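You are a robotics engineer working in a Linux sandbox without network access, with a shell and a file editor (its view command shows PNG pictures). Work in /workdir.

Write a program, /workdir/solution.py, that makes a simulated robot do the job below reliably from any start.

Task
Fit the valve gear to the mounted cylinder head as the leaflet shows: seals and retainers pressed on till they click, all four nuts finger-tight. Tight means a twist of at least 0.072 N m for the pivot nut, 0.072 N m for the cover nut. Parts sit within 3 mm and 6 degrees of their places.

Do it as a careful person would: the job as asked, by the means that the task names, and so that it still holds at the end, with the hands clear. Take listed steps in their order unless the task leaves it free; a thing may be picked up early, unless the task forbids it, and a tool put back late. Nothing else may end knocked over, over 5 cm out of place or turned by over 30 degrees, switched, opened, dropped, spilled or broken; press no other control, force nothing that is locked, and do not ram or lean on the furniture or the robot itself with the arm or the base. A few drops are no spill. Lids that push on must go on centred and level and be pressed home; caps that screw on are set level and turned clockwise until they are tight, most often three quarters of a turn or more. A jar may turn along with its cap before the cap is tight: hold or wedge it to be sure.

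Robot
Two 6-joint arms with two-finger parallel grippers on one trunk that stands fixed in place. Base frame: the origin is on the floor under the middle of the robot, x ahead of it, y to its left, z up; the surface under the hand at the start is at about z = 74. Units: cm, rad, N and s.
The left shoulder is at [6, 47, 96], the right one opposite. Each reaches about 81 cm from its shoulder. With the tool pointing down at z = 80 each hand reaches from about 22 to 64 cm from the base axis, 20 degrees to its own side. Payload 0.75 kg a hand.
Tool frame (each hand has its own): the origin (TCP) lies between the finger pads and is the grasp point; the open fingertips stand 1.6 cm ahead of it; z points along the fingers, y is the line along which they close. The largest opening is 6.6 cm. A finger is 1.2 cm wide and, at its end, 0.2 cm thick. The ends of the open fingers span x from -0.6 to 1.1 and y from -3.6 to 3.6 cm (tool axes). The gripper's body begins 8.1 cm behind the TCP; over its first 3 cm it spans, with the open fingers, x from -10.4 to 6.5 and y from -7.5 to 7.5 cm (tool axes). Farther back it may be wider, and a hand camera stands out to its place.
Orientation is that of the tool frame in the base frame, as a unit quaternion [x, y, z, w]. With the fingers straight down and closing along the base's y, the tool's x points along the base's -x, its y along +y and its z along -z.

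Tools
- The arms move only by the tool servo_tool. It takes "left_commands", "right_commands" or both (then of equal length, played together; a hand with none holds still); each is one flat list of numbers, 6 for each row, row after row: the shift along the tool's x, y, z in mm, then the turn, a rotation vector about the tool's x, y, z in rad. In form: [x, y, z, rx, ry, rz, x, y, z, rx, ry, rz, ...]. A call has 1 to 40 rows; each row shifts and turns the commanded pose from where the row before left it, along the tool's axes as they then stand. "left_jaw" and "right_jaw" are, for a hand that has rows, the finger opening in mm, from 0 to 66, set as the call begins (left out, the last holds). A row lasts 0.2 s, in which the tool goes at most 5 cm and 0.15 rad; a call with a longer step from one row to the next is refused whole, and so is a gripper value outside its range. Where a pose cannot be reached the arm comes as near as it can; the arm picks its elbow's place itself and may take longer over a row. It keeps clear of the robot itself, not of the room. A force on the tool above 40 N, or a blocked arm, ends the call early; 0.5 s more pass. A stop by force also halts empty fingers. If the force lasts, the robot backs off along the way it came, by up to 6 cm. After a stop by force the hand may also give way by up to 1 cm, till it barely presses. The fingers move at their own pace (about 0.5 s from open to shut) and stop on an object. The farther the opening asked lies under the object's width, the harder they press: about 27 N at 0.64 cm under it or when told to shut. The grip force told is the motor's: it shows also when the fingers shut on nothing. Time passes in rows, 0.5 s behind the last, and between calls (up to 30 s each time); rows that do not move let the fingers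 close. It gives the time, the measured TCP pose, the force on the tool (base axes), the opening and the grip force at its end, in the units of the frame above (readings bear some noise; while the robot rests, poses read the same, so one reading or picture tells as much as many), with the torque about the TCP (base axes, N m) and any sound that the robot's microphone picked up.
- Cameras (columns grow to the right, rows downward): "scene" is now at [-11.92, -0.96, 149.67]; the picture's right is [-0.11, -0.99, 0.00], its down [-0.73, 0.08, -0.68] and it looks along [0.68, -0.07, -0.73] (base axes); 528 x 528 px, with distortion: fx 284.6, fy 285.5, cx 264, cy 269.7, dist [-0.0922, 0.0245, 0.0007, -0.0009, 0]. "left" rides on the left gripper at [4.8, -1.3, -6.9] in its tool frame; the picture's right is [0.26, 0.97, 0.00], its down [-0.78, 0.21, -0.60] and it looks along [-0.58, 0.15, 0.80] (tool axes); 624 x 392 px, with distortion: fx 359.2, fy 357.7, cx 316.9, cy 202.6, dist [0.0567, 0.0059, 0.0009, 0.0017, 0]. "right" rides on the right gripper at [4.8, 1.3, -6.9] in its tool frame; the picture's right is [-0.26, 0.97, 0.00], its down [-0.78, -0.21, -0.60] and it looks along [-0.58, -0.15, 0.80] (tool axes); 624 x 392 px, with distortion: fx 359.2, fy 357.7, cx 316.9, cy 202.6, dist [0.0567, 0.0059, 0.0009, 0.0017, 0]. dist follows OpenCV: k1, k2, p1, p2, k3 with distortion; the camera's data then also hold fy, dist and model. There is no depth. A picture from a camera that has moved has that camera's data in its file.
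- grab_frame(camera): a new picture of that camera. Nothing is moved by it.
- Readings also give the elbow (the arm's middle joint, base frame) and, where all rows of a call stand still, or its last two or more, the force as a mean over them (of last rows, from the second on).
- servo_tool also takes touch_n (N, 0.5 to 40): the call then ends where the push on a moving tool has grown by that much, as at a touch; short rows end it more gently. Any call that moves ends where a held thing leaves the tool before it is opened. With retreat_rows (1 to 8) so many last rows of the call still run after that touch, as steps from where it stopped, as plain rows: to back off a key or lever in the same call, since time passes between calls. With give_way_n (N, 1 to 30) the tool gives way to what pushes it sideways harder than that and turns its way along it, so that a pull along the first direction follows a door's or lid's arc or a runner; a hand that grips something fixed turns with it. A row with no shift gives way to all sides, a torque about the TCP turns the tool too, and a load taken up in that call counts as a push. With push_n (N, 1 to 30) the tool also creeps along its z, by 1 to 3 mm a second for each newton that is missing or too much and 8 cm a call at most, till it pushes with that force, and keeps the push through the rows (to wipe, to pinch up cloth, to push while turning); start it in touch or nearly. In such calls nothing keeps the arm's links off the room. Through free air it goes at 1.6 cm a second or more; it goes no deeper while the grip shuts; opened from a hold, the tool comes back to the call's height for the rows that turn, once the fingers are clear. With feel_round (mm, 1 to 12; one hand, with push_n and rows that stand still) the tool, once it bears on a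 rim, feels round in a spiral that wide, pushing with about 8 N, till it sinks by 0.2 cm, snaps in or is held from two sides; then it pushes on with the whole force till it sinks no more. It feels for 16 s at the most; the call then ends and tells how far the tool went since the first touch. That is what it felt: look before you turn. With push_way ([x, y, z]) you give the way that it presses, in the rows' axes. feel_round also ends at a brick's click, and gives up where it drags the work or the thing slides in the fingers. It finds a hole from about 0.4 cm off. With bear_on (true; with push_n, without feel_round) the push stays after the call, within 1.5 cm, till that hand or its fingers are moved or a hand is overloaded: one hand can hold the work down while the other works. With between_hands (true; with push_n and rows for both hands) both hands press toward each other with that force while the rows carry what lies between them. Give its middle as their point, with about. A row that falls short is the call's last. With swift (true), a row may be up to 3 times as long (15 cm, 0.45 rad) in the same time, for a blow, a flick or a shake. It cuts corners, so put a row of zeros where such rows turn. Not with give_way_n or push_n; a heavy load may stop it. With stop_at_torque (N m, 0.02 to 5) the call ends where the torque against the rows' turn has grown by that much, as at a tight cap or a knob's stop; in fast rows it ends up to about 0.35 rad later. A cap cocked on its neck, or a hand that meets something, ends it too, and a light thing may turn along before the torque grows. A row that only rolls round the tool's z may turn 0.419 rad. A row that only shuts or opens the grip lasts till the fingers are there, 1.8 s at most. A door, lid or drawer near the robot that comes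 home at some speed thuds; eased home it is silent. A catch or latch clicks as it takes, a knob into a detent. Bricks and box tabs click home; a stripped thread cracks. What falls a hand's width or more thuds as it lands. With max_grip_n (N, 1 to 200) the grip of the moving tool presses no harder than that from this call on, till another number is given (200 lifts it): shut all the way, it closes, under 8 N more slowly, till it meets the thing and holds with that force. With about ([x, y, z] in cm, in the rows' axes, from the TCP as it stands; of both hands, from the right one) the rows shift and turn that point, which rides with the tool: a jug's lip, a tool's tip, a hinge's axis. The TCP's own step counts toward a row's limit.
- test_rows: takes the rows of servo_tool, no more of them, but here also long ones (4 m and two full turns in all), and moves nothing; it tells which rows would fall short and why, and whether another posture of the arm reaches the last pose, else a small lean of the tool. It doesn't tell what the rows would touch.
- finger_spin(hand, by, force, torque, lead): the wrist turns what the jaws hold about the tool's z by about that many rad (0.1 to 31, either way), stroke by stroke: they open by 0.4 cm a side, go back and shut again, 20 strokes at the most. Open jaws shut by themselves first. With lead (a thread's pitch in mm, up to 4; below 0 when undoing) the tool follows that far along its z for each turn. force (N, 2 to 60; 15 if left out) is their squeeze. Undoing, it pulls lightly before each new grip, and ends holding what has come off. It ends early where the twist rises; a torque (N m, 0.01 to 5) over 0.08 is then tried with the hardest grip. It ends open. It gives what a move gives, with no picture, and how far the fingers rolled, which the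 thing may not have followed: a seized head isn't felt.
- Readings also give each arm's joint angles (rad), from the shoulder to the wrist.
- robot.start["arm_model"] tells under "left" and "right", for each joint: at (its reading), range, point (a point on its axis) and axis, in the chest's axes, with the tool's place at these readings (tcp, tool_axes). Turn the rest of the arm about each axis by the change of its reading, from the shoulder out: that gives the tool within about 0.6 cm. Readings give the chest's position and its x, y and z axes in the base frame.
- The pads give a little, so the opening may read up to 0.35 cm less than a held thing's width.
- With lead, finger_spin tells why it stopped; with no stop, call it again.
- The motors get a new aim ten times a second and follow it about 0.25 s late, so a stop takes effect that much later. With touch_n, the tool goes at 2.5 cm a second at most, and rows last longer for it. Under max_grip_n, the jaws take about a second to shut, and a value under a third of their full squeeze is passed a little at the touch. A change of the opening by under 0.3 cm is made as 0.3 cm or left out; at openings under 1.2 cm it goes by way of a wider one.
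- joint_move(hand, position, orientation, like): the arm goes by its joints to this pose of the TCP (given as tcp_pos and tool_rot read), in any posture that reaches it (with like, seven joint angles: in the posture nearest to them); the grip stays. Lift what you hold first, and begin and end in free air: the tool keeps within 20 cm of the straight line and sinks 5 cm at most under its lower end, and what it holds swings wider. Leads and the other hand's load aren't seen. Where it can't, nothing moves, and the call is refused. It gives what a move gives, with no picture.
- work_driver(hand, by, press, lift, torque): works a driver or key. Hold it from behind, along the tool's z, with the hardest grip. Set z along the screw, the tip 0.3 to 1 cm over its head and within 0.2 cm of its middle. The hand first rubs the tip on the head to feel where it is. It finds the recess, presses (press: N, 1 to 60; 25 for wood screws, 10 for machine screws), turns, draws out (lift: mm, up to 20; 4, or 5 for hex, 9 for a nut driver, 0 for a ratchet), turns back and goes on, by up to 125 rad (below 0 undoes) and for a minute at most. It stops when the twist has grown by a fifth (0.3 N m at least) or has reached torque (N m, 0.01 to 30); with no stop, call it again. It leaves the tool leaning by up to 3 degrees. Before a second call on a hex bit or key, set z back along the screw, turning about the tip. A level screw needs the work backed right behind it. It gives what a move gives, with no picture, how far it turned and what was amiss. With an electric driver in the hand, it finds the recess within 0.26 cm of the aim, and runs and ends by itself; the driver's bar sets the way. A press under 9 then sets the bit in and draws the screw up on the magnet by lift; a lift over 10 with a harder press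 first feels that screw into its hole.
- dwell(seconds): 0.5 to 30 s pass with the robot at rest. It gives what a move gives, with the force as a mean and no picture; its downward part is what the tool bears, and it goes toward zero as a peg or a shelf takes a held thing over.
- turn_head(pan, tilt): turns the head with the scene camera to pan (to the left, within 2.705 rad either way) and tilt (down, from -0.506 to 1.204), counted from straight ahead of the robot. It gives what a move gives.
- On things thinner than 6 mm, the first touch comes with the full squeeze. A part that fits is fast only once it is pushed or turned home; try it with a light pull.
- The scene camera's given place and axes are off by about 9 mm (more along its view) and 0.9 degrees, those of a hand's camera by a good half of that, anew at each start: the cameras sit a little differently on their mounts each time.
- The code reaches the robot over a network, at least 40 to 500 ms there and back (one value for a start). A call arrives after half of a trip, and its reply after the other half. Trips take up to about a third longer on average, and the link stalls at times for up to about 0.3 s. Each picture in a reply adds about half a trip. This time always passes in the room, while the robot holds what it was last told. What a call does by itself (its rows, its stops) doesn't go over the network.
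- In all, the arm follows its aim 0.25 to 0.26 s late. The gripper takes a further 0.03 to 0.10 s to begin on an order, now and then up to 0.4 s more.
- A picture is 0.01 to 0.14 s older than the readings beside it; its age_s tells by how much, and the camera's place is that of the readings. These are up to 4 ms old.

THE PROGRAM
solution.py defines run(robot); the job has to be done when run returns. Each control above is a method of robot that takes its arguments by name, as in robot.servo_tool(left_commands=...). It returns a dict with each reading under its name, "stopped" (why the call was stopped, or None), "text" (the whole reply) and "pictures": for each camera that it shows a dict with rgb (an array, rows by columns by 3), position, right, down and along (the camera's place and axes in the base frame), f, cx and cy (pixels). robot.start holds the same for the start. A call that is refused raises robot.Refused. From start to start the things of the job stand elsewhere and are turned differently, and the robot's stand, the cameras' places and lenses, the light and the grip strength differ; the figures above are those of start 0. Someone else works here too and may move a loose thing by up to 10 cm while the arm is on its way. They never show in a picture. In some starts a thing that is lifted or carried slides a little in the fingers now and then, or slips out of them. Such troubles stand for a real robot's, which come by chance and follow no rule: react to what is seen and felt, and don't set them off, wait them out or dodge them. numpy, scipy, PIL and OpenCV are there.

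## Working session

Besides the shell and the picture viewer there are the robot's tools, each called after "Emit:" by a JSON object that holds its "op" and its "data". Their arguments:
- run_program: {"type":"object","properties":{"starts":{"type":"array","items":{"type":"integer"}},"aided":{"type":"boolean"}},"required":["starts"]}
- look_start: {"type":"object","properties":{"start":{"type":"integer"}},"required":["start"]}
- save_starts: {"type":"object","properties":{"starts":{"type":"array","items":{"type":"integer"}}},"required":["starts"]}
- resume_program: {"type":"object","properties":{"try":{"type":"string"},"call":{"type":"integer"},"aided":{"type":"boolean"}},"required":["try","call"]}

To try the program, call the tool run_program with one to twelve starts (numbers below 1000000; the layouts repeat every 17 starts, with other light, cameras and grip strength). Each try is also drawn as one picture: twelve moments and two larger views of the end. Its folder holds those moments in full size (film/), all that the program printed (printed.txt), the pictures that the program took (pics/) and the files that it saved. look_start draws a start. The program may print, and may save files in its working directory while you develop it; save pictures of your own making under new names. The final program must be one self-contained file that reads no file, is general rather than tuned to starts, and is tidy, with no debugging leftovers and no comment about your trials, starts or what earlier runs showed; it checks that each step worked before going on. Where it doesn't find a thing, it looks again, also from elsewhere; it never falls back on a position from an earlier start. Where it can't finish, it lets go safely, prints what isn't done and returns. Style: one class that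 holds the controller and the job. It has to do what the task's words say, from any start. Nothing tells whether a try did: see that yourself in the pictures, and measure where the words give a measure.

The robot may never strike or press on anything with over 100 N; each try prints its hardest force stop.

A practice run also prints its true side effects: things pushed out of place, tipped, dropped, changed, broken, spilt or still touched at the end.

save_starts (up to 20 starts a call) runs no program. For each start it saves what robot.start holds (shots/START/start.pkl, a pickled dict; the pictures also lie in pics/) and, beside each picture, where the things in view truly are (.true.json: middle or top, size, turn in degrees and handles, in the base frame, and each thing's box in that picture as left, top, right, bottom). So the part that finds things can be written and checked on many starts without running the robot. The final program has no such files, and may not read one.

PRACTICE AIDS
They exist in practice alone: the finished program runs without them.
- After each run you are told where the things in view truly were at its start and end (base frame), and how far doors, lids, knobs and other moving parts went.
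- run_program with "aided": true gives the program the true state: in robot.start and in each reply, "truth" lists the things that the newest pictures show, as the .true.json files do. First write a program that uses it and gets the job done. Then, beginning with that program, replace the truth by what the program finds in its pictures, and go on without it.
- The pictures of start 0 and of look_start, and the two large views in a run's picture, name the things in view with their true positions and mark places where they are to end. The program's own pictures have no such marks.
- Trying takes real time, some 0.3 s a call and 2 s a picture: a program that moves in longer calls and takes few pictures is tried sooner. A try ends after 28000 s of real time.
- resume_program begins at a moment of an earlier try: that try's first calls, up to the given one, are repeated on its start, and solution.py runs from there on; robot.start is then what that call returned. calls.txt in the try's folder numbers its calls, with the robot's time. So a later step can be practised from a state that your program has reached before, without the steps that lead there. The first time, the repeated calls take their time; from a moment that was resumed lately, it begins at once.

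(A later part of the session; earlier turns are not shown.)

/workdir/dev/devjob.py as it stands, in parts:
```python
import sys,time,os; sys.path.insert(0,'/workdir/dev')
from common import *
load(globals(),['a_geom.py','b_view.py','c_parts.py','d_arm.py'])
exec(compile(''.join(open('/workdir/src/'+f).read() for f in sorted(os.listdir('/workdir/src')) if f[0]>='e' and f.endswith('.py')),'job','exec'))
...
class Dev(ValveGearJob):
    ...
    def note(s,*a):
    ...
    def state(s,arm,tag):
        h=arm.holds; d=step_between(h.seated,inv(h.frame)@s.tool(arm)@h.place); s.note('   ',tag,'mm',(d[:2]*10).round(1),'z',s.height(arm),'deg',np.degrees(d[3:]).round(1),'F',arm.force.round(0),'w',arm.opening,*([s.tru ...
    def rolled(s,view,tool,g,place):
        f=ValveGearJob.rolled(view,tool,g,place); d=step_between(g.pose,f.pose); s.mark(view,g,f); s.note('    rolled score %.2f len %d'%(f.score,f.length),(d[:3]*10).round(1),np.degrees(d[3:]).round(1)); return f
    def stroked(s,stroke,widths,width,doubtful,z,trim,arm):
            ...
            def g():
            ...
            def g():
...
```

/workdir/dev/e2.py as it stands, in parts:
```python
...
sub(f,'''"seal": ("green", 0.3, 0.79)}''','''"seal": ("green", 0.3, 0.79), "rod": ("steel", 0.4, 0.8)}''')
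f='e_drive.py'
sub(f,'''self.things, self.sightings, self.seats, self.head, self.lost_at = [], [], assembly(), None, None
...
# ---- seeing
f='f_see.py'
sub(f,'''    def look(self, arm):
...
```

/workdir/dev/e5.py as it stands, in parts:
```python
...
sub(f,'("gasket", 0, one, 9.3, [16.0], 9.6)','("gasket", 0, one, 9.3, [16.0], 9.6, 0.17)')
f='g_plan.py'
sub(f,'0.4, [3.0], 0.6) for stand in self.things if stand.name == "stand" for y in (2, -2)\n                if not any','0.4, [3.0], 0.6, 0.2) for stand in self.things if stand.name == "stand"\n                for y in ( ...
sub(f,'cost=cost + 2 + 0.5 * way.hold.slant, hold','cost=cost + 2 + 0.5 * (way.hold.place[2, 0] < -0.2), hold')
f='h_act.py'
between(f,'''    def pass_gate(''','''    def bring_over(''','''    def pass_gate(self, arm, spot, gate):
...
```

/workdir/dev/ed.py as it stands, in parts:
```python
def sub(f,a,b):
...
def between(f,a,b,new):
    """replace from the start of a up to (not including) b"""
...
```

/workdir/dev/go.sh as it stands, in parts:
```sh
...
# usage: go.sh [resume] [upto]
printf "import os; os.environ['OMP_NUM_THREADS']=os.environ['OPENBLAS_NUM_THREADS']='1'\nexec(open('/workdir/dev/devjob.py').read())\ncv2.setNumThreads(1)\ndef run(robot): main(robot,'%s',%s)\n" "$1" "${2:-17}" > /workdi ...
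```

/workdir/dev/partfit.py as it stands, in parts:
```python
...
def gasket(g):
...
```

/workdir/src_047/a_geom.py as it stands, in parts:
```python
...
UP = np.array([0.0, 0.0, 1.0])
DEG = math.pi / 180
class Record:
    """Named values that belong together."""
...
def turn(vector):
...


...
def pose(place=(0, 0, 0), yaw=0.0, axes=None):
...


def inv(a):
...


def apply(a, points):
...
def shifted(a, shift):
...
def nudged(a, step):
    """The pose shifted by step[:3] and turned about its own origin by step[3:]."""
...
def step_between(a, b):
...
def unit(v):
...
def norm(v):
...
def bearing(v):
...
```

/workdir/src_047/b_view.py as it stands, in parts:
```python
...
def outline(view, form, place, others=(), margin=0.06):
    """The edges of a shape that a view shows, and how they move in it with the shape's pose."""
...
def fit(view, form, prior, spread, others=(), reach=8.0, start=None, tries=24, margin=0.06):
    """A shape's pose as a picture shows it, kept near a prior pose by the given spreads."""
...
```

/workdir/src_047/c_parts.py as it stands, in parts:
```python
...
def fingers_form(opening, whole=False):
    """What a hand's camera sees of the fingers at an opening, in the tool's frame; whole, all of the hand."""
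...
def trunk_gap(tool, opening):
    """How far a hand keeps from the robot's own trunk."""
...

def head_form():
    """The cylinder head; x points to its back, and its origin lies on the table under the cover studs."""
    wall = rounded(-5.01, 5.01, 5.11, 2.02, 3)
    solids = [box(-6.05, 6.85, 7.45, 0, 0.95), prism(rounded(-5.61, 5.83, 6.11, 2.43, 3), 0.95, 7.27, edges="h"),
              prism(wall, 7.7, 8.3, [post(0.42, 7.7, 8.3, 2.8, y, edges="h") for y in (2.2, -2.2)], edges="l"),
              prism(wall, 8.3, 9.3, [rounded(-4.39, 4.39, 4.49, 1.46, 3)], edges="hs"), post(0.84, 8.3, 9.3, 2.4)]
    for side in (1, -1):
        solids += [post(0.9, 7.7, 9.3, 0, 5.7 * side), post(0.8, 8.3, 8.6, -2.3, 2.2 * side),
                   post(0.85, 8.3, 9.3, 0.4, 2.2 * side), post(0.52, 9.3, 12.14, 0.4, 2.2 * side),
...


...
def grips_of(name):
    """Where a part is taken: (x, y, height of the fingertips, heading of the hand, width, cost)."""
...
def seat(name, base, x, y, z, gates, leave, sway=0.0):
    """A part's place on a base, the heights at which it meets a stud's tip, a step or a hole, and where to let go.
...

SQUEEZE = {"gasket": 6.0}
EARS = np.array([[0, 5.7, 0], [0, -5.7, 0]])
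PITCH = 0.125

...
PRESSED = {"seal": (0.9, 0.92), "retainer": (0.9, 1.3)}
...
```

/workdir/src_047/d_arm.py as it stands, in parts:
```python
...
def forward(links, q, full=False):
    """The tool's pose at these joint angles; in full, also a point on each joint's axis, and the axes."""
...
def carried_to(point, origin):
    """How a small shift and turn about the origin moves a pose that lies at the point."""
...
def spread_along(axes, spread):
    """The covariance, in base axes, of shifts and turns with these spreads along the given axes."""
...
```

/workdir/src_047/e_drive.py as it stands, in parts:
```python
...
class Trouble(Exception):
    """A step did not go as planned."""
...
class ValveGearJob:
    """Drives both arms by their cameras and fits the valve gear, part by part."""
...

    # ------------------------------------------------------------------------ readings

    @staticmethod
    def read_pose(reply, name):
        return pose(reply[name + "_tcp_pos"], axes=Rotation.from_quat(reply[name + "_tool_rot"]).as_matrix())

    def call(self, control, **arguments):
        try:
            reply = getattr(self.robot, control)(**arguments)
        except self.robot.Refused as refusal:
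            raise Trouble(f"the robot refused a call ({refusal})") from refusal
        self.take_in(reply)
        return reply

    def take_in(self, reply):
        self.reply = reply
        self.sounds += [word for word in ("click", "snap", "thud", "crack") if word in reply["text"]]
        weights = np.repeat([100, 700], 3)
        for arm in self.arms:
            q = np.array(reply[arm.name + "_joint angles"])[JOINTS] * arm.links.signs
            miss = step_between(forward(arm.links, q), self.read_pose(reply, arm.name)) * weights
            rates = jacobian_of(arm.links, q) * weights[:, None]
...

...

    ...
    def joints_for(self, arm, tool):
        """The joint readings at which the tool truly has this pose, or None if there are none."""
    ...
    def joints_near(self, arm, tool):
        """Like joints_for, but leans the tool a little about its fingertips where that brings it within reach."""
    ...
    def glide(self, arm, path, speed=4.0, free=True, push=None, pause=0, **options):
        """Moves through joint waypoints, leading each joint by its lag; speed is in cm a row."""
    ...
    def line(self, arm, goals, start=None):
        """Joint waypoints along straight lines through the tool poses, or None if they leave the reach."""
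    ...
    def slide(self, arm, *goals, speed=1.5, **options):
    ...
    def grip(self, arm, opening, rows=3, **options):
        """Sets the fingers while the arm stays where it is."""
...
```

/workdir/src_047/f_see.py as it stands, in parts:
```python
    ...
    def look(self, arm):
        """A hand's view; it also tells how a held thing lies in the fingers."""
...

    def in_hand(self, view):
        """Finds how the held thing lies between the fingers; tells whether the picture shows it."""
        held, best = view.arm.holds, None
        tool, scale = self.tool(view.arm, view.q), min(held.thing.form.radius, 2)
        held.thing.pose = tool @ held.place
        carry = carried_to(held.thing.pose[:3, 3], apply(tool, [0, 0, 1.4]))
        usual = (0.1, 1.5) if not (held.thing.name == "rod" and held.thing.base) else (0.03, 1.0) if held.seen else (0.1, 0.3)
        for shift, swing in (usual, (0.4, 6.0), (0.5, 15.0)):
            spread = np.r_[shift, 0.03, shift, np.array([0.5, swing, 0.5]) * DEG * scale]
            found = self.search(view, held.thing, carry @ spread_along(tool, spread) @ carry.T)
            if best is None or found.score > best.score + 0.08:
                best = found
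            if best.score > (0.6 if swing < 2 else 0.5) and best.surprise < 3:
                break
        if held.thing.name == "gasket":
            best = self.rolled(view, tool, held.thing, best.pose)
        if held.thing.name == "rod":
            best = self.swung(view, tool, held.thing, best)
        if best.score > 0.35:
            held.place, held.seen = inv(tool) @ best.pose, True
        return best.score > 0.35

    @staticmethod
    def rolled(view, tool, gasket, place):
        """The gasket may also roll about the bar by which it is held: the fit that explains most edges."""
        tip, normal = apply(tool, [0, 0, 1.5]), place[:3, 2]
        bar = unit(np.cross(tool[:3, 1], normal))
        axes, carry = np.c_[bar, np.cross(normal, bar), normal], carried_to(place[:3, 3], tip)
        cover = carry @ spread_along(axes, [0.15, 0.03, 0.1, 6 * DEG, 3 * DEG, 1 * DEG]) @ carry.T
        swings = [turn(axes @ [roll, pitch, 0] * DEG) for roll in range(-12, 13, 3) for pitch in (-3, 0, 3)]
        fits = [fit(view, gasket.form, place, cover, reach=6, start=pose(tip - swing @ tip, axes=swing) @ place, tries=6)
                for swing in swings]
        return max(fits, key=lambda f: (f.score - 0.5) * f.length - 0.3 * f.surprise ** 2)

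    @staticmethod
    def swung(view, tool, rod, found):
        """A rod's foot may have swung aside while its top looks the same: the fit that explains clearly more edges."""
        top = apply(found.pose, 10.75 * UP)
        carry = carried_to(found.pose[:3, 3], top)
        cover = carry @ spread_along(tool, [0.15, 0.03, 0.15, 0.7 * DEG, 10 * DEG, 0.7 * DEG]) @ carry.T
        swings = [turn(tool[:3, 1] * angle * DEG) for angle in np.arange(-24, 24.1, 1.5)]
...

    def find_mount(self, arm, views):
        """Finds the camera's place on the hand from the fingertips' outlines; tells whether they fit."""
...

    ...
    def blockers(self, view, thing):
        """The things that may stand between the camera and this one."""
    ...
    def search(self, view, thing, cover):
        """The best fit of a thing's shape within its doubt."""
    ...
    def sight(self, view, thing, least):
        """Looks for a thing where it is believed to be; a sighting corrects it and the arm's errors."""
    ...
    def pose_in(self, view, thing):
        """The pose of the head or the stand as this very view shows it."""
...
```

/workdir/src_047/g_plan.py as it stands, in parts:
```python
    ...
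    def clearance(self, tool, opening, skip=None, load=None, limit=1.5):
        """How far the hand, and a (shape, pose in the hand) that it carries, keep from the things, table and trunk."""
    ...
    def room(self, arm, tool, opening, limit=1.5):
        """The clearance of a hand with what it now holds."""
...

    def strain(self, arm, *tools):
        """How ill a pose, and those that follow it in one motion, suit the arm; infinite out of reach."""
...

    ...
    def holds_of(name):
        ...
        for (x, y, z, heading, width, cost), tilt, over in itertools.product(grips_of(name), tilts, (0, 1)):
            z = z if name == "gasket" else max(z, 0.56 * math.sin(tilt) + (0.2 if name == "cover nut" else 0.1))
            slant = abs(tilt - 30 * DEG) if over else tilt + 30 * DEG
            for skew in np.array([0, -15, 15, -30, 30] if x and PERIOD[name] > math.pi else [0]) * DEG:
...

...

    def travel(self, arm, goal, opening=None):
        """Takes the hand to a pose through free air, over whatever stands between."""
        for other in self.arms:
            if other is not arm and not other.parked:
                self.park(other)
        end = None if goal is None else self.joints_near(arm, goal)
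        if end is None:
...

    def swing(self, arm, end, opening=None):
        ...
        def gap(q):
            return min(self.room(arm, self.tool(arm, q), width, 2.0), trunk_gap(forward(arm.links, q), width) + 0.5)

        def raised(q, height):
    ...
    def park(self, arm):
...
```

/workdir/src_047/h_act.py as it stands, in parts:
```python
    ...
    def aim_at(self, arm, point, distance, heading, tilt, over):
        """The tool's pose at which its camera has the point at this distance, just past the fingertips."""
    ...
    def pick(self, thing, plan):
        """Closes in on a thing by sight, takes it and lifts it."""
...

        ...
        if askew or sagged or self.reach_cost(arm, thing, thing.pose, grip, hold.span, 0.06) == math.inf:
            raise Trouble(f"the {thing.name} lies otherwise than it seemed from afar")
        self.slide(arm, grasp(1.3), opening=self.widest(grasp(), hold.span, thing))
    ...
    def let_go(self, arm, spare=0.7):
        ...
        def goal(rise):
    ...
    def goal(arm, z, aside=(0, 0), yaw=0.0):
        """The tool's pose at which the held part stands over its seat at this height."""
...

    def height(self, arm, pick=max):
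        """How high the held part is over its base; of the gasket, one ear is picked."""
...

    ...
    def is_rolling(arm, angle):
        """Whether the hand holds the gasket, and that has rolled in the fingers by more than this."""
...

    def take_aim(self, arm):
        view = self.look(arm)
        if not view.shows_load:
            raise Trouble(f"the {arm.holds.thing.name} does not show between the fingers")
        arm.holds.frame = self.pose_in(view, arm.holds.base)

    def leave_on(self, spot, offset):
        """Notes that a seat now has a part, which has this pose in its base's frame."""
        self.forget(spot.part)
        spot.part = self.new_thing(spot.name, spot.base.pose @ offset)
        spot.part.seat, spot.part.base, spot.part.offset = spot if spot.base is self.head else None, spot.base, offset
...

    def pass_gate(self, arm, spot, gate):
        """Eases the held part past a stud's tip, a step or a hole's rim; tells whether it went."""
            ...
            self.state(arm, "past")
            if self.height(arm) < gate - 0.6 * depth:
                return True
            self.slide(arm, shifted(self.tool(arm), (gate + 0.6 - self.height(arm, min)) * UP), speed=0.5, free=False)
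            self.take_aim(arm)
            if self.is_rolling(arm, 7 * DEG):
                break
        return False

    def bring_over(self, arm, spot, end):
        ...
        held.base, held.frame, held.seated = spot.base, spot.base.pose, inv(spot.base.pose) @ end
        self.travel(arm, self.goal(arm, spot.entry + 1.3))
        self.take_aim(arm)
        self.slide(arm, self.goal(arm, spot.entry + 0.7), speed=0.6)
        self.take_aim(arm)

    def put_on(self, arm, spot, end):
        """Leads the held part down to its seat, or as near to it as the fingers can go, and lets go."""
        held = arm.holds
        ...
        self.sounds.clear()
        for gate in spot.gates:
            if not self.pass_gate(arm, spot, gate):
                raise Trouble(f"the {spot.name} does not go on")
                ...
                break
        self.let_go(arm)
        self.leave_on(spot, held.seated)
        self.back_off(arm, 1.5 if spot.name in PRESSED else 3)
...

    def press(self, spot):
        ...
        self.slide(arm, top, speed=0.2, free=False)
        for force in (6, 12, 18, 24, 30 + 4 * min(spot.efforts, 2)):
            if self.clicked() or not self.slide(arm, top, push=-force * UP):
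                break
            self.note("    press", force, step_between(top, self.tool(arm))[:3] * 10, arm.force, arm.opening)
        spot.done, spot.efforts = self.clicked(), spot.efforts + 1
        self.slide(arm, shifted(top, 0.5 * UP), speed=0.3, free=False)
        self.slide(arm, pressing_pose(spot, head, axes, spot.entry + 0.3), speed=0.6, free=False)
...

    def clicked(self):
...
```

```bash
cd /workdir && cat > /tmp/e1.py <<'EOF'
import sys; sys.path.insert(0,'/workdir/dev')
from ed import *
F='f_see.py'; G='g_plan.py'; H='h_act.py'
between(F,'    def in_hand(self, view):','    def find_mount(','''    def in_hand(self, view):
        """Finds how the held thing lies between the fingers; tells whether the picture shows it."""
        held, tool = view.arm.holds, self.tool(view.arm, view.q)
        found = self.find_held(view, tool, held)
        if found.score > 0.35:
            held.place, held.seen = inv(tool) @ found.pose, True
        return found.score > 0.35

    def find_held(self, view, tool, held, play=0.0):
        """The best fit of a thing between a tool's fingers; play is the covariance of that tool's place in the view."""
        thing, scale, best = held.thing, min(held.thing.form.radius, 2), None
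        thing.pose = tool @ held.place
        carry = carried_to(thing.pose[:3, 3], apply(tool, [0, 0, 1.4]))
        usual = (0.1, 1.5) if not (thing.name == "rod" and thing.base) else (0.03, 1.0) if held.seen else (0.1, 0.3)
        for shift, swing in (usual, (0.4, 6.0), (0.5, 15.0)):
            spread = np.r_[shift, 0.03, shift, np.array([0.5, swing, 0.5]) * DEG * scale]
            found = self.search(view, thing, carry @ spread_along(tool, spread) @ carry.T + play)
            if best is None or found.score > best.score + 0.08:
                best = found
            if best.score > (0.6 if swing < 2 else 0.5) and best.surprise < 3:
                break
        if thing.name == "gasket":
            return self.rolled(view, tool, thing, best.pose, play)
        return self.swung(view, tool, thing, best, play) if thing.name == "rod" else best

    def rolled(self, view, tool, gasket, place, play):
        """The gasket may also roll about the bar by which it is held: the fit that explains most edges."""
        tip, normal, others = apply(tool, [0, 0, 1.5]), place[:3, 2], self.blockers(view, gasket)
        bar = unit(np.cross(tool[:3, 1], normal))
        axes, carry = np.c_[bar, np.cross(normal, bar), normal], carried_to(place[:3, 3], tip)
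        cover = carry @ spread_along(axes, [0.15, 0.03, 0.1, 6 * DEG, 3 * DEG, 1 * DEG]) @ carry.T + play
        swings = [turn(axes @ [roll, pitch, 0] * DEG) for roll in range(-15, 16, 3) for pitch in (-3, 0, 3)]
        fits = [fit(view, gasket.form, place, cover, others, 6, pose(tip - swing @ tip, axes=swing) @ place, 6) for swing in swings]
        return max(fits, key=lambda f: (f.score - 0.5) * f.length - 0.3 * f.surprise ** 2)

    def swung(self, view, tool, rod, found, play):
        """A rod's foot may have swung aside while its top looks the same: the fit that explains clearly more edges."""
        top, others = apply(found.pose, 10.75 * UP), self.blockers(view, rod)
        carry = carried_to(found.pose[:3, 3], top)
        cover = carry @ spread_along(tool, [0.15, 0.03, 0.15, 0.7 * DEG, 10 * DEG, 0.7 * DEG]) @ carry.T + play
        swings = [turn(tool[:3, 1] * angle * DEG) for angle in np.arange(-24, 24.1, 1.5)]
        fits = [fit(view, rod.form, found.pose, cover, others, 5, pose(top - swing @ top, axes=swing) @ found.pose, 6)
                for swing in swings]
        return max([found, *fits], key=lambda f: (f.score - 0.45) * f.length + 3 * (f is found))

    @staticmethod
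    def weight_of(view, info, place):
        """What a fit tells of how a part stands to the head, whose own distance the view leaves in doubt."""
        ray = np.r_[unit(place[:3, 3] - view.pose[:3, 3]), 0, 0, 0]
        noise = np.diag(np.repeat([0.03, 0.3 * DEG], 3) ** 2) + np.outer(ray, ray) * 0.2 ** 2
        return info - info @ np.linalg.solve(info + np.linalg.inv(noise), info)

    def watch(self, arm):
        """The other hand's view of this one at work, with the camera's pose in the head's frame; None if it fails."""
        view, tool = self.look(self.partner(arm)), self.tool(arm)
        view.held += [(fingers_form(round(arm.opening, 1), True), inv(view.pose) @ tool),
                      (arm.holds.thing.form, inv(view.pose) @ tool @ arm.holds.place)]
        found = self.sight(view, self.head, 0.45)
        if found:
            view.eye, view.held = inv(found.pose) @ view.pose, view.held[:2]
        return found and view

    def cross_check(self, own, other):
        """Joins what both hands' cameras show of a held part; tells whether the other one's view helped."""
        held, tool, spread = own.arm.holds, self.tool(own.arm), np.repeat([0.3, 2 * DEG], 3)
        other.pose, own.held = held.frame @ other.eye, own.held[:1]
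        second = self.find_held(other, tool, held, np.diag(spread ** 2 / 5))
        if second.score < 0.5 or second.length < 20:
            return False
        first = fit(own, held.thing.form, second.pose, spread, self.blockers(own, held.thing), 5)
        rows = [(self.weight_of(view, found.info, second.pose), step_between(second.pose, found.measured))
                for view, found in ((own, first), (other, second)) if found.score > 0.45]
        step = np.linalg.solve(np.diag(spread ** -2.0) + sum(w for w, _ in rows), sum(w @ miss for w, miss in rows))
        self.note("    crossed", first.score, second.score, second.length, step_between(tool @ held.place, nudged(second.pose, step)) * np.repeat([10, 1 / DEG], 3))
        held.place = inv(tool) @ nudged(second.pose, step)
        return True

''')
sub('e_drive.py','''    # ------------------------------------------------------------------------ readings
''','''    def partner(self, arm):
        return next(other for other in self.arms if other is not arm)

    # ------------------------------------------------------------------------ readings
''')
sub('c_parts.py','''def head_form():''','''def balls_round(tool, elbow, wrist):
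    """The middles and radii of balls that enclose a hand and its forearm."""
    hand = np.array([[0, 0, -1.5, 4.2], [0, 4, -7.5, 5], [0, -4, -7.5, 5], [4.5, 0, -8, 3.5], [-6, 0, -12.3, 6], [0, 0, -15, 4.5]])
    return np.vstack([np.c_[apply(tool, hand[:, :3]), hand[:, 3]], np.c_[np.linspace(wrist, elbow, 5), np.full(5, 6.0)]])


def head_form():''')
sub('c_parts.py','''SQUEEZE = {"gasket": 6.0}
''','''SQUEEZE = {"gasket": 6.0}
WATCHED = ("rod", "gasket")  # these go on under the eyes of both hands
''')
sub(G,'''    def strain(self, arm, *tools):''','''    def gap_between(self, arm, q, other_q=None):
        """How far an arm in this posture keeps from the other one, loads included."""
        sets = []
        for each, joints in ((arm, q), (self.partner(arm), self.partner(arm).q if other_q is None else other_q)):
            tool, points, _ = forward(each.links, joints + each.error[:6], True)
            loads = [[*apply(tool @ held.place, held.thing.form.centre), held.thing.form.radius] for held in [each.holds] if held]
            sets.append(np.vstack([balls_round(tool, points[2], points[3]), *loads]))
        mine, its = sets[0][:, None], sets[1]
        return (np.linalg.norm((mine - its)[..., :3], axis=2) - (mine + its)[..., 3]).min()

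    def strain(self, arm, *tools):''')
sub(G,'''            z = z if name == "gasket" else max(z, 0.56 * math.sin(tilt) + (0.2 if name == "cover nut" else 0.1))
''','''            dip = 0.56 * math.sin(tilt)
            z = min(z, dip - 0.3) if name == "gasket" else max(z, dip + (0.2 if name == "cover nut" else 0.1))
''')
sub(G,'''    def travel(self, arm, goal, opening=None):
        """Takes the hand to a pose through free air, over whatever stands between."""
        for other in self.arms:
            if other is not arm and not other.parked:
                self.park(other)
''','''    def plan_watch(self, arm, lowest):
        """The other arm's posture from which its camera best shows what the working hand's leaves in doubt, or None."""
        held, other, tool = arm.holds, self.partner(arm), self.tool(arm)
        form, place, low = held.thing.form, tool @ held.place, self.joints_near(arm, self.goal(arm, lowest))
        marks, others = apply(place, self.marks_of(arm)), [(thing.form, thing.pose) for thing in self.things]

        def told(eye, hands):
            view = Record(**{**vars(arm.view), "pose": eye, "held": [(hand, inv(eye) @ at) for hand, at in hands]})
            edge = outline(view, form, place, others)
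            weights = edge.weights * min(0.6, 60 / (edge.weights.sum() + 1e-9))
            return self.weight_of(view, edge.jacobian.T @ (edge.jacobian * weights[:, None]), place)

        known = np.diag(np.repeat([0.3, 2 * DEG], 3) ** -2.0) + 0.25 * told(tool @ arm.mount, [(fingers_form(0.6), tool)])
        rates, best = np.vstack([carried_to(mark, place[:3, 3])[:3] for mark in marks]), (math.inf, None)
        for mark, swerve, tilt, distance in itertools.product(marks, np.arange(-1.2, 1.3, 0.3), (-15, 0, 15), (19, 24, 30)):
            point = (mark + marks.mean(0)) / 2
            post = self.aim_at(other, point, distance, bearing(point - other.links.shoulder) + swerve, tilt * DEG, 0)
            q, strain = self.joints_for(other, post), self.strain(other, post)
            if strain < 3 and min(self.gap_between(other, q, at) for at in (arm.q, low)) > 4:
                info = known + told(post @ other.mount, [(fingers_form(6.6), post), (fingers_form(0.6, True), tool)])
                cost = math.sqrt(np.trace(rates @ np.linalg.solve(info, rates.T))) + 0.005 * strain
                if cost < best[0] and self.clearance(post, 6.6) >= 1.5:
                    best = (cost, q)
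        self.note("WATCH", math.sqrt(np.trace(rates @ np.linalg.solve(known, rates.T))), best[0])
        return best[1]

    def travel(self, arm, goal, opening=None):
        """Takes the hand to a pose through free air, over whatever stands between."""
        if not self.partner(arm).parked:
            self.park(self.partner(arm))
''')
sub(G,'''            return min(self.room(arm, self.tool(arm, q), width, 2.0), trunk_gap(forward(arm.links, q), width) + 0.5)
''','''            return min(self.room(arm, self.tool(arm, q), width, 2.0), trunk_gap(forward(arm.links, q), width) + 0.5,
                       self.gap_between(arm, q))
''')
between(H,'    def height(self, arm, pick=max):','    @staticmethod\n    def is_rolling','''    @staticmethod
    def marks_of(arm):
        """The points of the held part that have to meet a stud or a hole."""
        return EARS if arm.holds.thing.name == "gasket" else np.zeros((1, 3))

    def height(self, arm, pick=max):
        """How high the held part is over its base; of the gasket, one ear is picked."""
        held = arm.holds
        return pick(apply(inv(held.frame) @ self.tool(arm) @ held.place, self.marks_of(arm))[:, 2])

    def is_past(self, arm, gate, depth, slack):
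        """Whether the held part is so far under a height; a rod or the gasket must also be in line with its seat."""
        held, marks = arm.holds, self.marks_of(arm)
        offset = inv(held.frame @ held.seated) @ self.tool(arm) @ held.place
        along = (gate - self.height(arm)) * offset[:3, 2] * (held.thing.name == "rod")
        miss = np.linalg.norm((apply(offset, marks) + along - marks)[:, :2], axis=1).max()
        return self.height(arm) < gate - depth and (held.thing.name not in WATCHED or miss < (slack if held.checked else 0.7))

''')
between(H,'    def take_aim(self, arm):','    def leave_on(','''    def take_aim(self, arm):
        """Looks how the held part stands to its base, also with the other hand's camera if that is watching."""
        held, other = arm.holds, None if self.partner(arm).parked else self.watch(arm)
        view = self.look(arm)
        held.frame = self.pose_in(view, held.base)
        held.checked = bool(other) and self.cross_check(view, other)
        if not (view.shows_load or held.checked):
            raise Trouble(f"the {held.thing.name} does not show between the fingers")

''')
sub(H,'''            if self.height(arm) < gate - 0.6 * depth:
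                return True
            self.slide(arm, shifted(self.tool(arm), (gate + 0.6 - self.height(arm, min)) * UP), speed=0.5, free=False)
            self.take_aim(arm)
            if self.is_rolling(arm, 7 * DEG):
                break
        return False
''','''            if self.is_past(arm, gate, 0.6 * depth, 0.35):
                return True
            self.lift_over(arm, gate)
            if self.is_rolling(arm, 9 * DEG):
                break
        return False

    def lift_over(self, arm, gate):
        self.slide(arm, shifted(self.tool(arm), (gate + 0.6 - self.height(arm, min)) * UP), speed=0.5, free=False)
        self.take_aim(arm)

    def lead_down(self, arm, spot, lowest):
        """Takes a part that has passed its gates as low as it goes; tells whether it is still past them."""
        limp = spot.name == "gasket"
        while self.height(arm) > lowest + 0.25:
            was = self.height(arm)
            path = self.line(arm, [self.goal(arm, max(was - 1.0, lowest))])
            if path is None:
                break
            self.glide(arm, path, 0.25, free=False)
            if limp:
                self.take_aim(arm)
            self.state(arm, "down")
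            if was - self.height(arm) < 0.4 * min(was - lowest, 1.0) or self.is_rolling(arm, 14 * DEG):
                if spot.name == "rod":
                    self.take_aim(arm)
                break
        return spot.name not in WATCHED or self.is_past(arm, spot.gates[-1], 0.2, 0.7)
''')
sub(H,'''        self.travel(arm, self.goal(arm, spot.entry + 1.3))
        self.take_aim(arm)
        self.slide(arm, self.goal(arm, spot.entry + 0.7), speed=0.6)
''','''        self.travel(arm, self.goal(arm, spot.entry + 1.3))
        self.take_aim(arm)
        self.slide(arm, self.goal(arm, spot.entry + 0.7), speed=0.6)
        post = self.plan_watch(arm, spot.leave) if spot.name in WATCHED and spot.base is self.head else None
        if post is not None:
            self.swing(self.partner(arm), post, 6.6)
''')
between(H,'''        for gate in spot.gates:
            if not self.pass_gate''','        self.let_go(arm)\n        self.leave_on(spot, held.seated)','''        for tries_left in (2, 1, 0):
            passed = all(self.pass_gate(arm, spot, gate) for gate in spot.gates)
            if passed and self.lead_down(arm, spot, lowest):
                break
            if not (passed and tries_left):
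                raise Trouble(f"the {spot.name} does not go on")
            self.lift_over(arm, spot.entry)
''')
sub(H,'''        for force in (6, 12, 18, 24, 30 + 4 * min(spot.efforts, 2)):
            if self.clicked() or not self.slide(arm, top, push=-force * UP):
                break
            self.note("    press", force, step_between(top, self.tool(arm))[:3] * 10, arm.force, arm.opening)
        spot.done, spot.efforts = self.clicked(), spot.efforts + 1
''','''        slid = False
        for force in (6, 12, 18, 24, 30 + 4 * min(spot.efforts, 2)):
            ran = self.slide(arm, top, push=-force * UP) if not (self.clicked() or slid) else False
            slid = arm.opening > PRESSED[spot.name][1] + 0.2 or self.tool(arm)[2, 3] < top[2, 3] - 0.7
            self.note("    press", force, step_between(top, self.tool(arm))[:3] * 10, arm.force, arm.opening)
            if not ran:
                break
        spot.done, spot.efforts = self.clicked(), spot.efforts + (not slid)
        if slid:
            self.grip(arm, grips_of(spot.name)[0][4] + 0.5)
''')
sub(H,'''            raise Trouble(f"the {thing.name} lies otherwise than it seemed from afar")''','''            self.shunned[self.tried] -= 0.7
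            raise Trouble(f"the {thing.name} lies otherwise than it seemed from afar")''')
EOF
python3 /tmp/e1.py; python3 - <<'EOF'
s=open('/workdir/dev/devjob.py').read()
s=s.replace("""    def rolled(s,view,tool,g,place):
        f=ValveGearJob.rolled(view,tool,g,place);""","""    def swung(s,view,tool,g,found,play):
        f=super().swung(view,tool,g,found,play); d=step_between(g.pose,f.pose); s.mark(view,g,f); s.note('    swung score %.2f len %d'%(f.score,f.length),(d[:3]*10).round(1),np.degrees(d[3:]).round(1)); return f
    def rolled(s,view,tool,g,place,play):
        f=super().rolled(view,tool,g,place,play);""")
open('/workdir/dev/devjob.py','w').write(s)
EOF
sed -n '/^def guarded/,$p' dev/devjob.py | cut -c1-200 | head -30; cat dev/go.sh; grep -n "shunned\[thing.name\]\|shunned\[name\]" src/*.py | cut -c1-160
```

```text
def guarded(J,f,spot,n=4):
    for _ in range(n):
        try: return f()
        except Trouble as t: J.note('TROUBLE',t); J.recover(spot)
def task_shove(J):
    for name in dict.fromkeys(s.name for s in J.seats):
        spot=[s for s in J.seats if s.name==name][-1]
        if name in('rod','gasket'): continue
        def f():
            J.seek(name)
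            for thing in J.loose(name):
                if thing in J.things and (name in('rocker','pivot nut','cover nut') or not J.plan_carry(thing,spot)): J.free_up(thing,spot)
        guarded(J,f,spot)

def lay(J,thing,angle):
    try: return lay_(J,thing,angle)
    finally: vars(J).pop("slant_in_hand",0); vars(J).pop("free_poses",0)
def lay_(J,thing,angle):
    """dev: leaves an upright part toppled by picking it and releasing it turned"""
    rows=[]
    stance=pose(axes=turn([angle*DEG,0,0])); fake=Record(**vars(thing)); name=thing.name
    keep=ValveGearJob.slant_in_hand
    def slant(t,grip):
        top=grip[:3,:3].T@stance[2,:3]
        if abs(angle)==90 and name!='rocker':
            c=unit(np.cross(grip[:3,1],UP)); top=max([grip[:3,:3].T@c,-grip[:3,:3].T@c],key=lambda v:-v[2])
        return math.acos(np.clip(-top[2],-1,1)),unit(np.cross(-UP,top))
    J.slant_in_hand=slant; P=globals()['pinches_of']
    if name=='rocker': globals()['pinches_of']=lambda n:P(n)[:1]
    plan=J.plan_righting(thing); globals()['pinches_of']=P
#!/bin/sh
# usage: go.sh [resume] [upto]
printf "import os; os.environ['OMP_NUM_THREADS']=os.environ['OPENBLAS_NUM_THREADS']='1'\nexec(open('/workdir/dev/devjob.py').read())\ncv2.setNumThreads(1)\ndef run(robot): main(robot,'%s',%s)\n" "$1" "${2:-17}" > /workdir/solution.py
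src/h_act.py:67:            self.shunned[thing.name] += 1
```

```bash
cd /workdir; ls; wc -l src/*.py dev/*.py; cat solution.py; cat dev/go.sh
```

```text
dev
pics
runs
shots
solution.py
src
src_047
start0
   193 src/a_geom.py
   209 src/b_view.py
   257 src/c_parts.py
    87 src/d_arm.py
   271 src/e_drive.py
   242 src/f_see.py
   508 src/g_plan.py
   446 src/h_act.py
   357 src/i_find.py
   148 src/j_job.py
    18 dev/an1.py
    18 dev/an_fric.py
    21 dev/an_fric2.py
    15 dev/an_fric3.py
    19 dev/an_fric4.py
    11 dev/an_ik.py
    25 dev/an_ik2.py
    15 dev/an_ik3.py
    39 dev/ba0.py
    28 dev/body.py
    13 dev/build.py
    24 dev/col1.py
    24 dev/common.py
    17 dev/crop.py
    13 dev/data.py
    17 dev/det1.py
     8 dev/det2.py
    10 dev/det3.py
   211 dev/devjob.py
    77 dev/e1.py
   315 dev/e2.py
   292 dev/e3.py
    19 dev/e4.py
    59 dev/e5.py
     5 dev/ed.py
    12 dev/err1.py
    41 dev/err2.py
    20 dev/exp1.py
    32 dev/exp2.py
    29 dev/exp3.py
    20 dev/exp4.py
    30 dev/exp5.py
     4 dev/exp6.py
    17 dev/exp7.py
    19 dev/exp8.py
    20 dev/exp_drift.py
    32 dev/exp_fric.py
    16 dev/exp_ik.py
    31 dev/exp_press.py
    13 dev/fh.py
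    42 dev/fingfit.py
    17 dev/fl.py
    10 dev/gripview.py
     8 dev/gv2.py
    15 dev/gvis.py
    19 dev/hard1.py
    42 dev/headfit.py
     9 dev/headfit2.py
    12 dev/hist.py
    19 dev/k1.py
    16 dev/k2.py
    25 dev/kin.py
     8 dev/lagshow.py
    47 dev/lib0.py
    13 dev/mont.py
    14 dev/ms.py
    12 dev/mt1.py
     8 dev/mt2.py
    14 dev/mv.py
    24 dev/mvplot.py
    10 dev/mvreg.py
    55 dev/partfit.py
    36 dev/pfit.py
    13 dev/phantom.py
    27 dev/plandbg.py
    17 dev/plandbg2.py
    16 dev/plandbg3.py
    16 dev/plandbg4.py
    11 dev/plandbg5.py
    20 dev/plandbg6.py
    21 dev/plandbg7.py
    48 dev/plantest.py
    28 dev/probe_finger.py
    16 dev/shovetest.py
    13 dev/smoke.py
    11 dev/st1.py
    27 dev/stan.py
     9 dev/sticks.py
    17 dev/stset.py
    13 dev/stshow.py
    18 dev/sttest.py
    12 dev/t.py
    14 dev/task.py
    19 dev/toppletest.py
     9 dev/trunk.py
    17 dev/trunk2.py
    17 dev/trunk3.py
  5271 total
import os; os.environ['OMP_NUM_THREADS']=os.environ['OPENBLAS_NUM_THREADS']='1'
exec(open('/workdir/dev/devjob.py').read())
cv2.setNumThreads(1)
def run(robot): main(robot,'',17)
#!/bin/sh
# usage: go.sh [resume] [upto]
printf "import os; os.environ['OMP_NUM_THREADS']=os.environ['OPENBLAS_NUM_THREADS']='1'\nexec(open('/workdir/dev/devjob.py').read())\ncv2.setNumThreads(1)\ndef run(robot): main(robot,'%s',%s)\n" "$1" "${2:-17}" > /workdir/solution.py
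```

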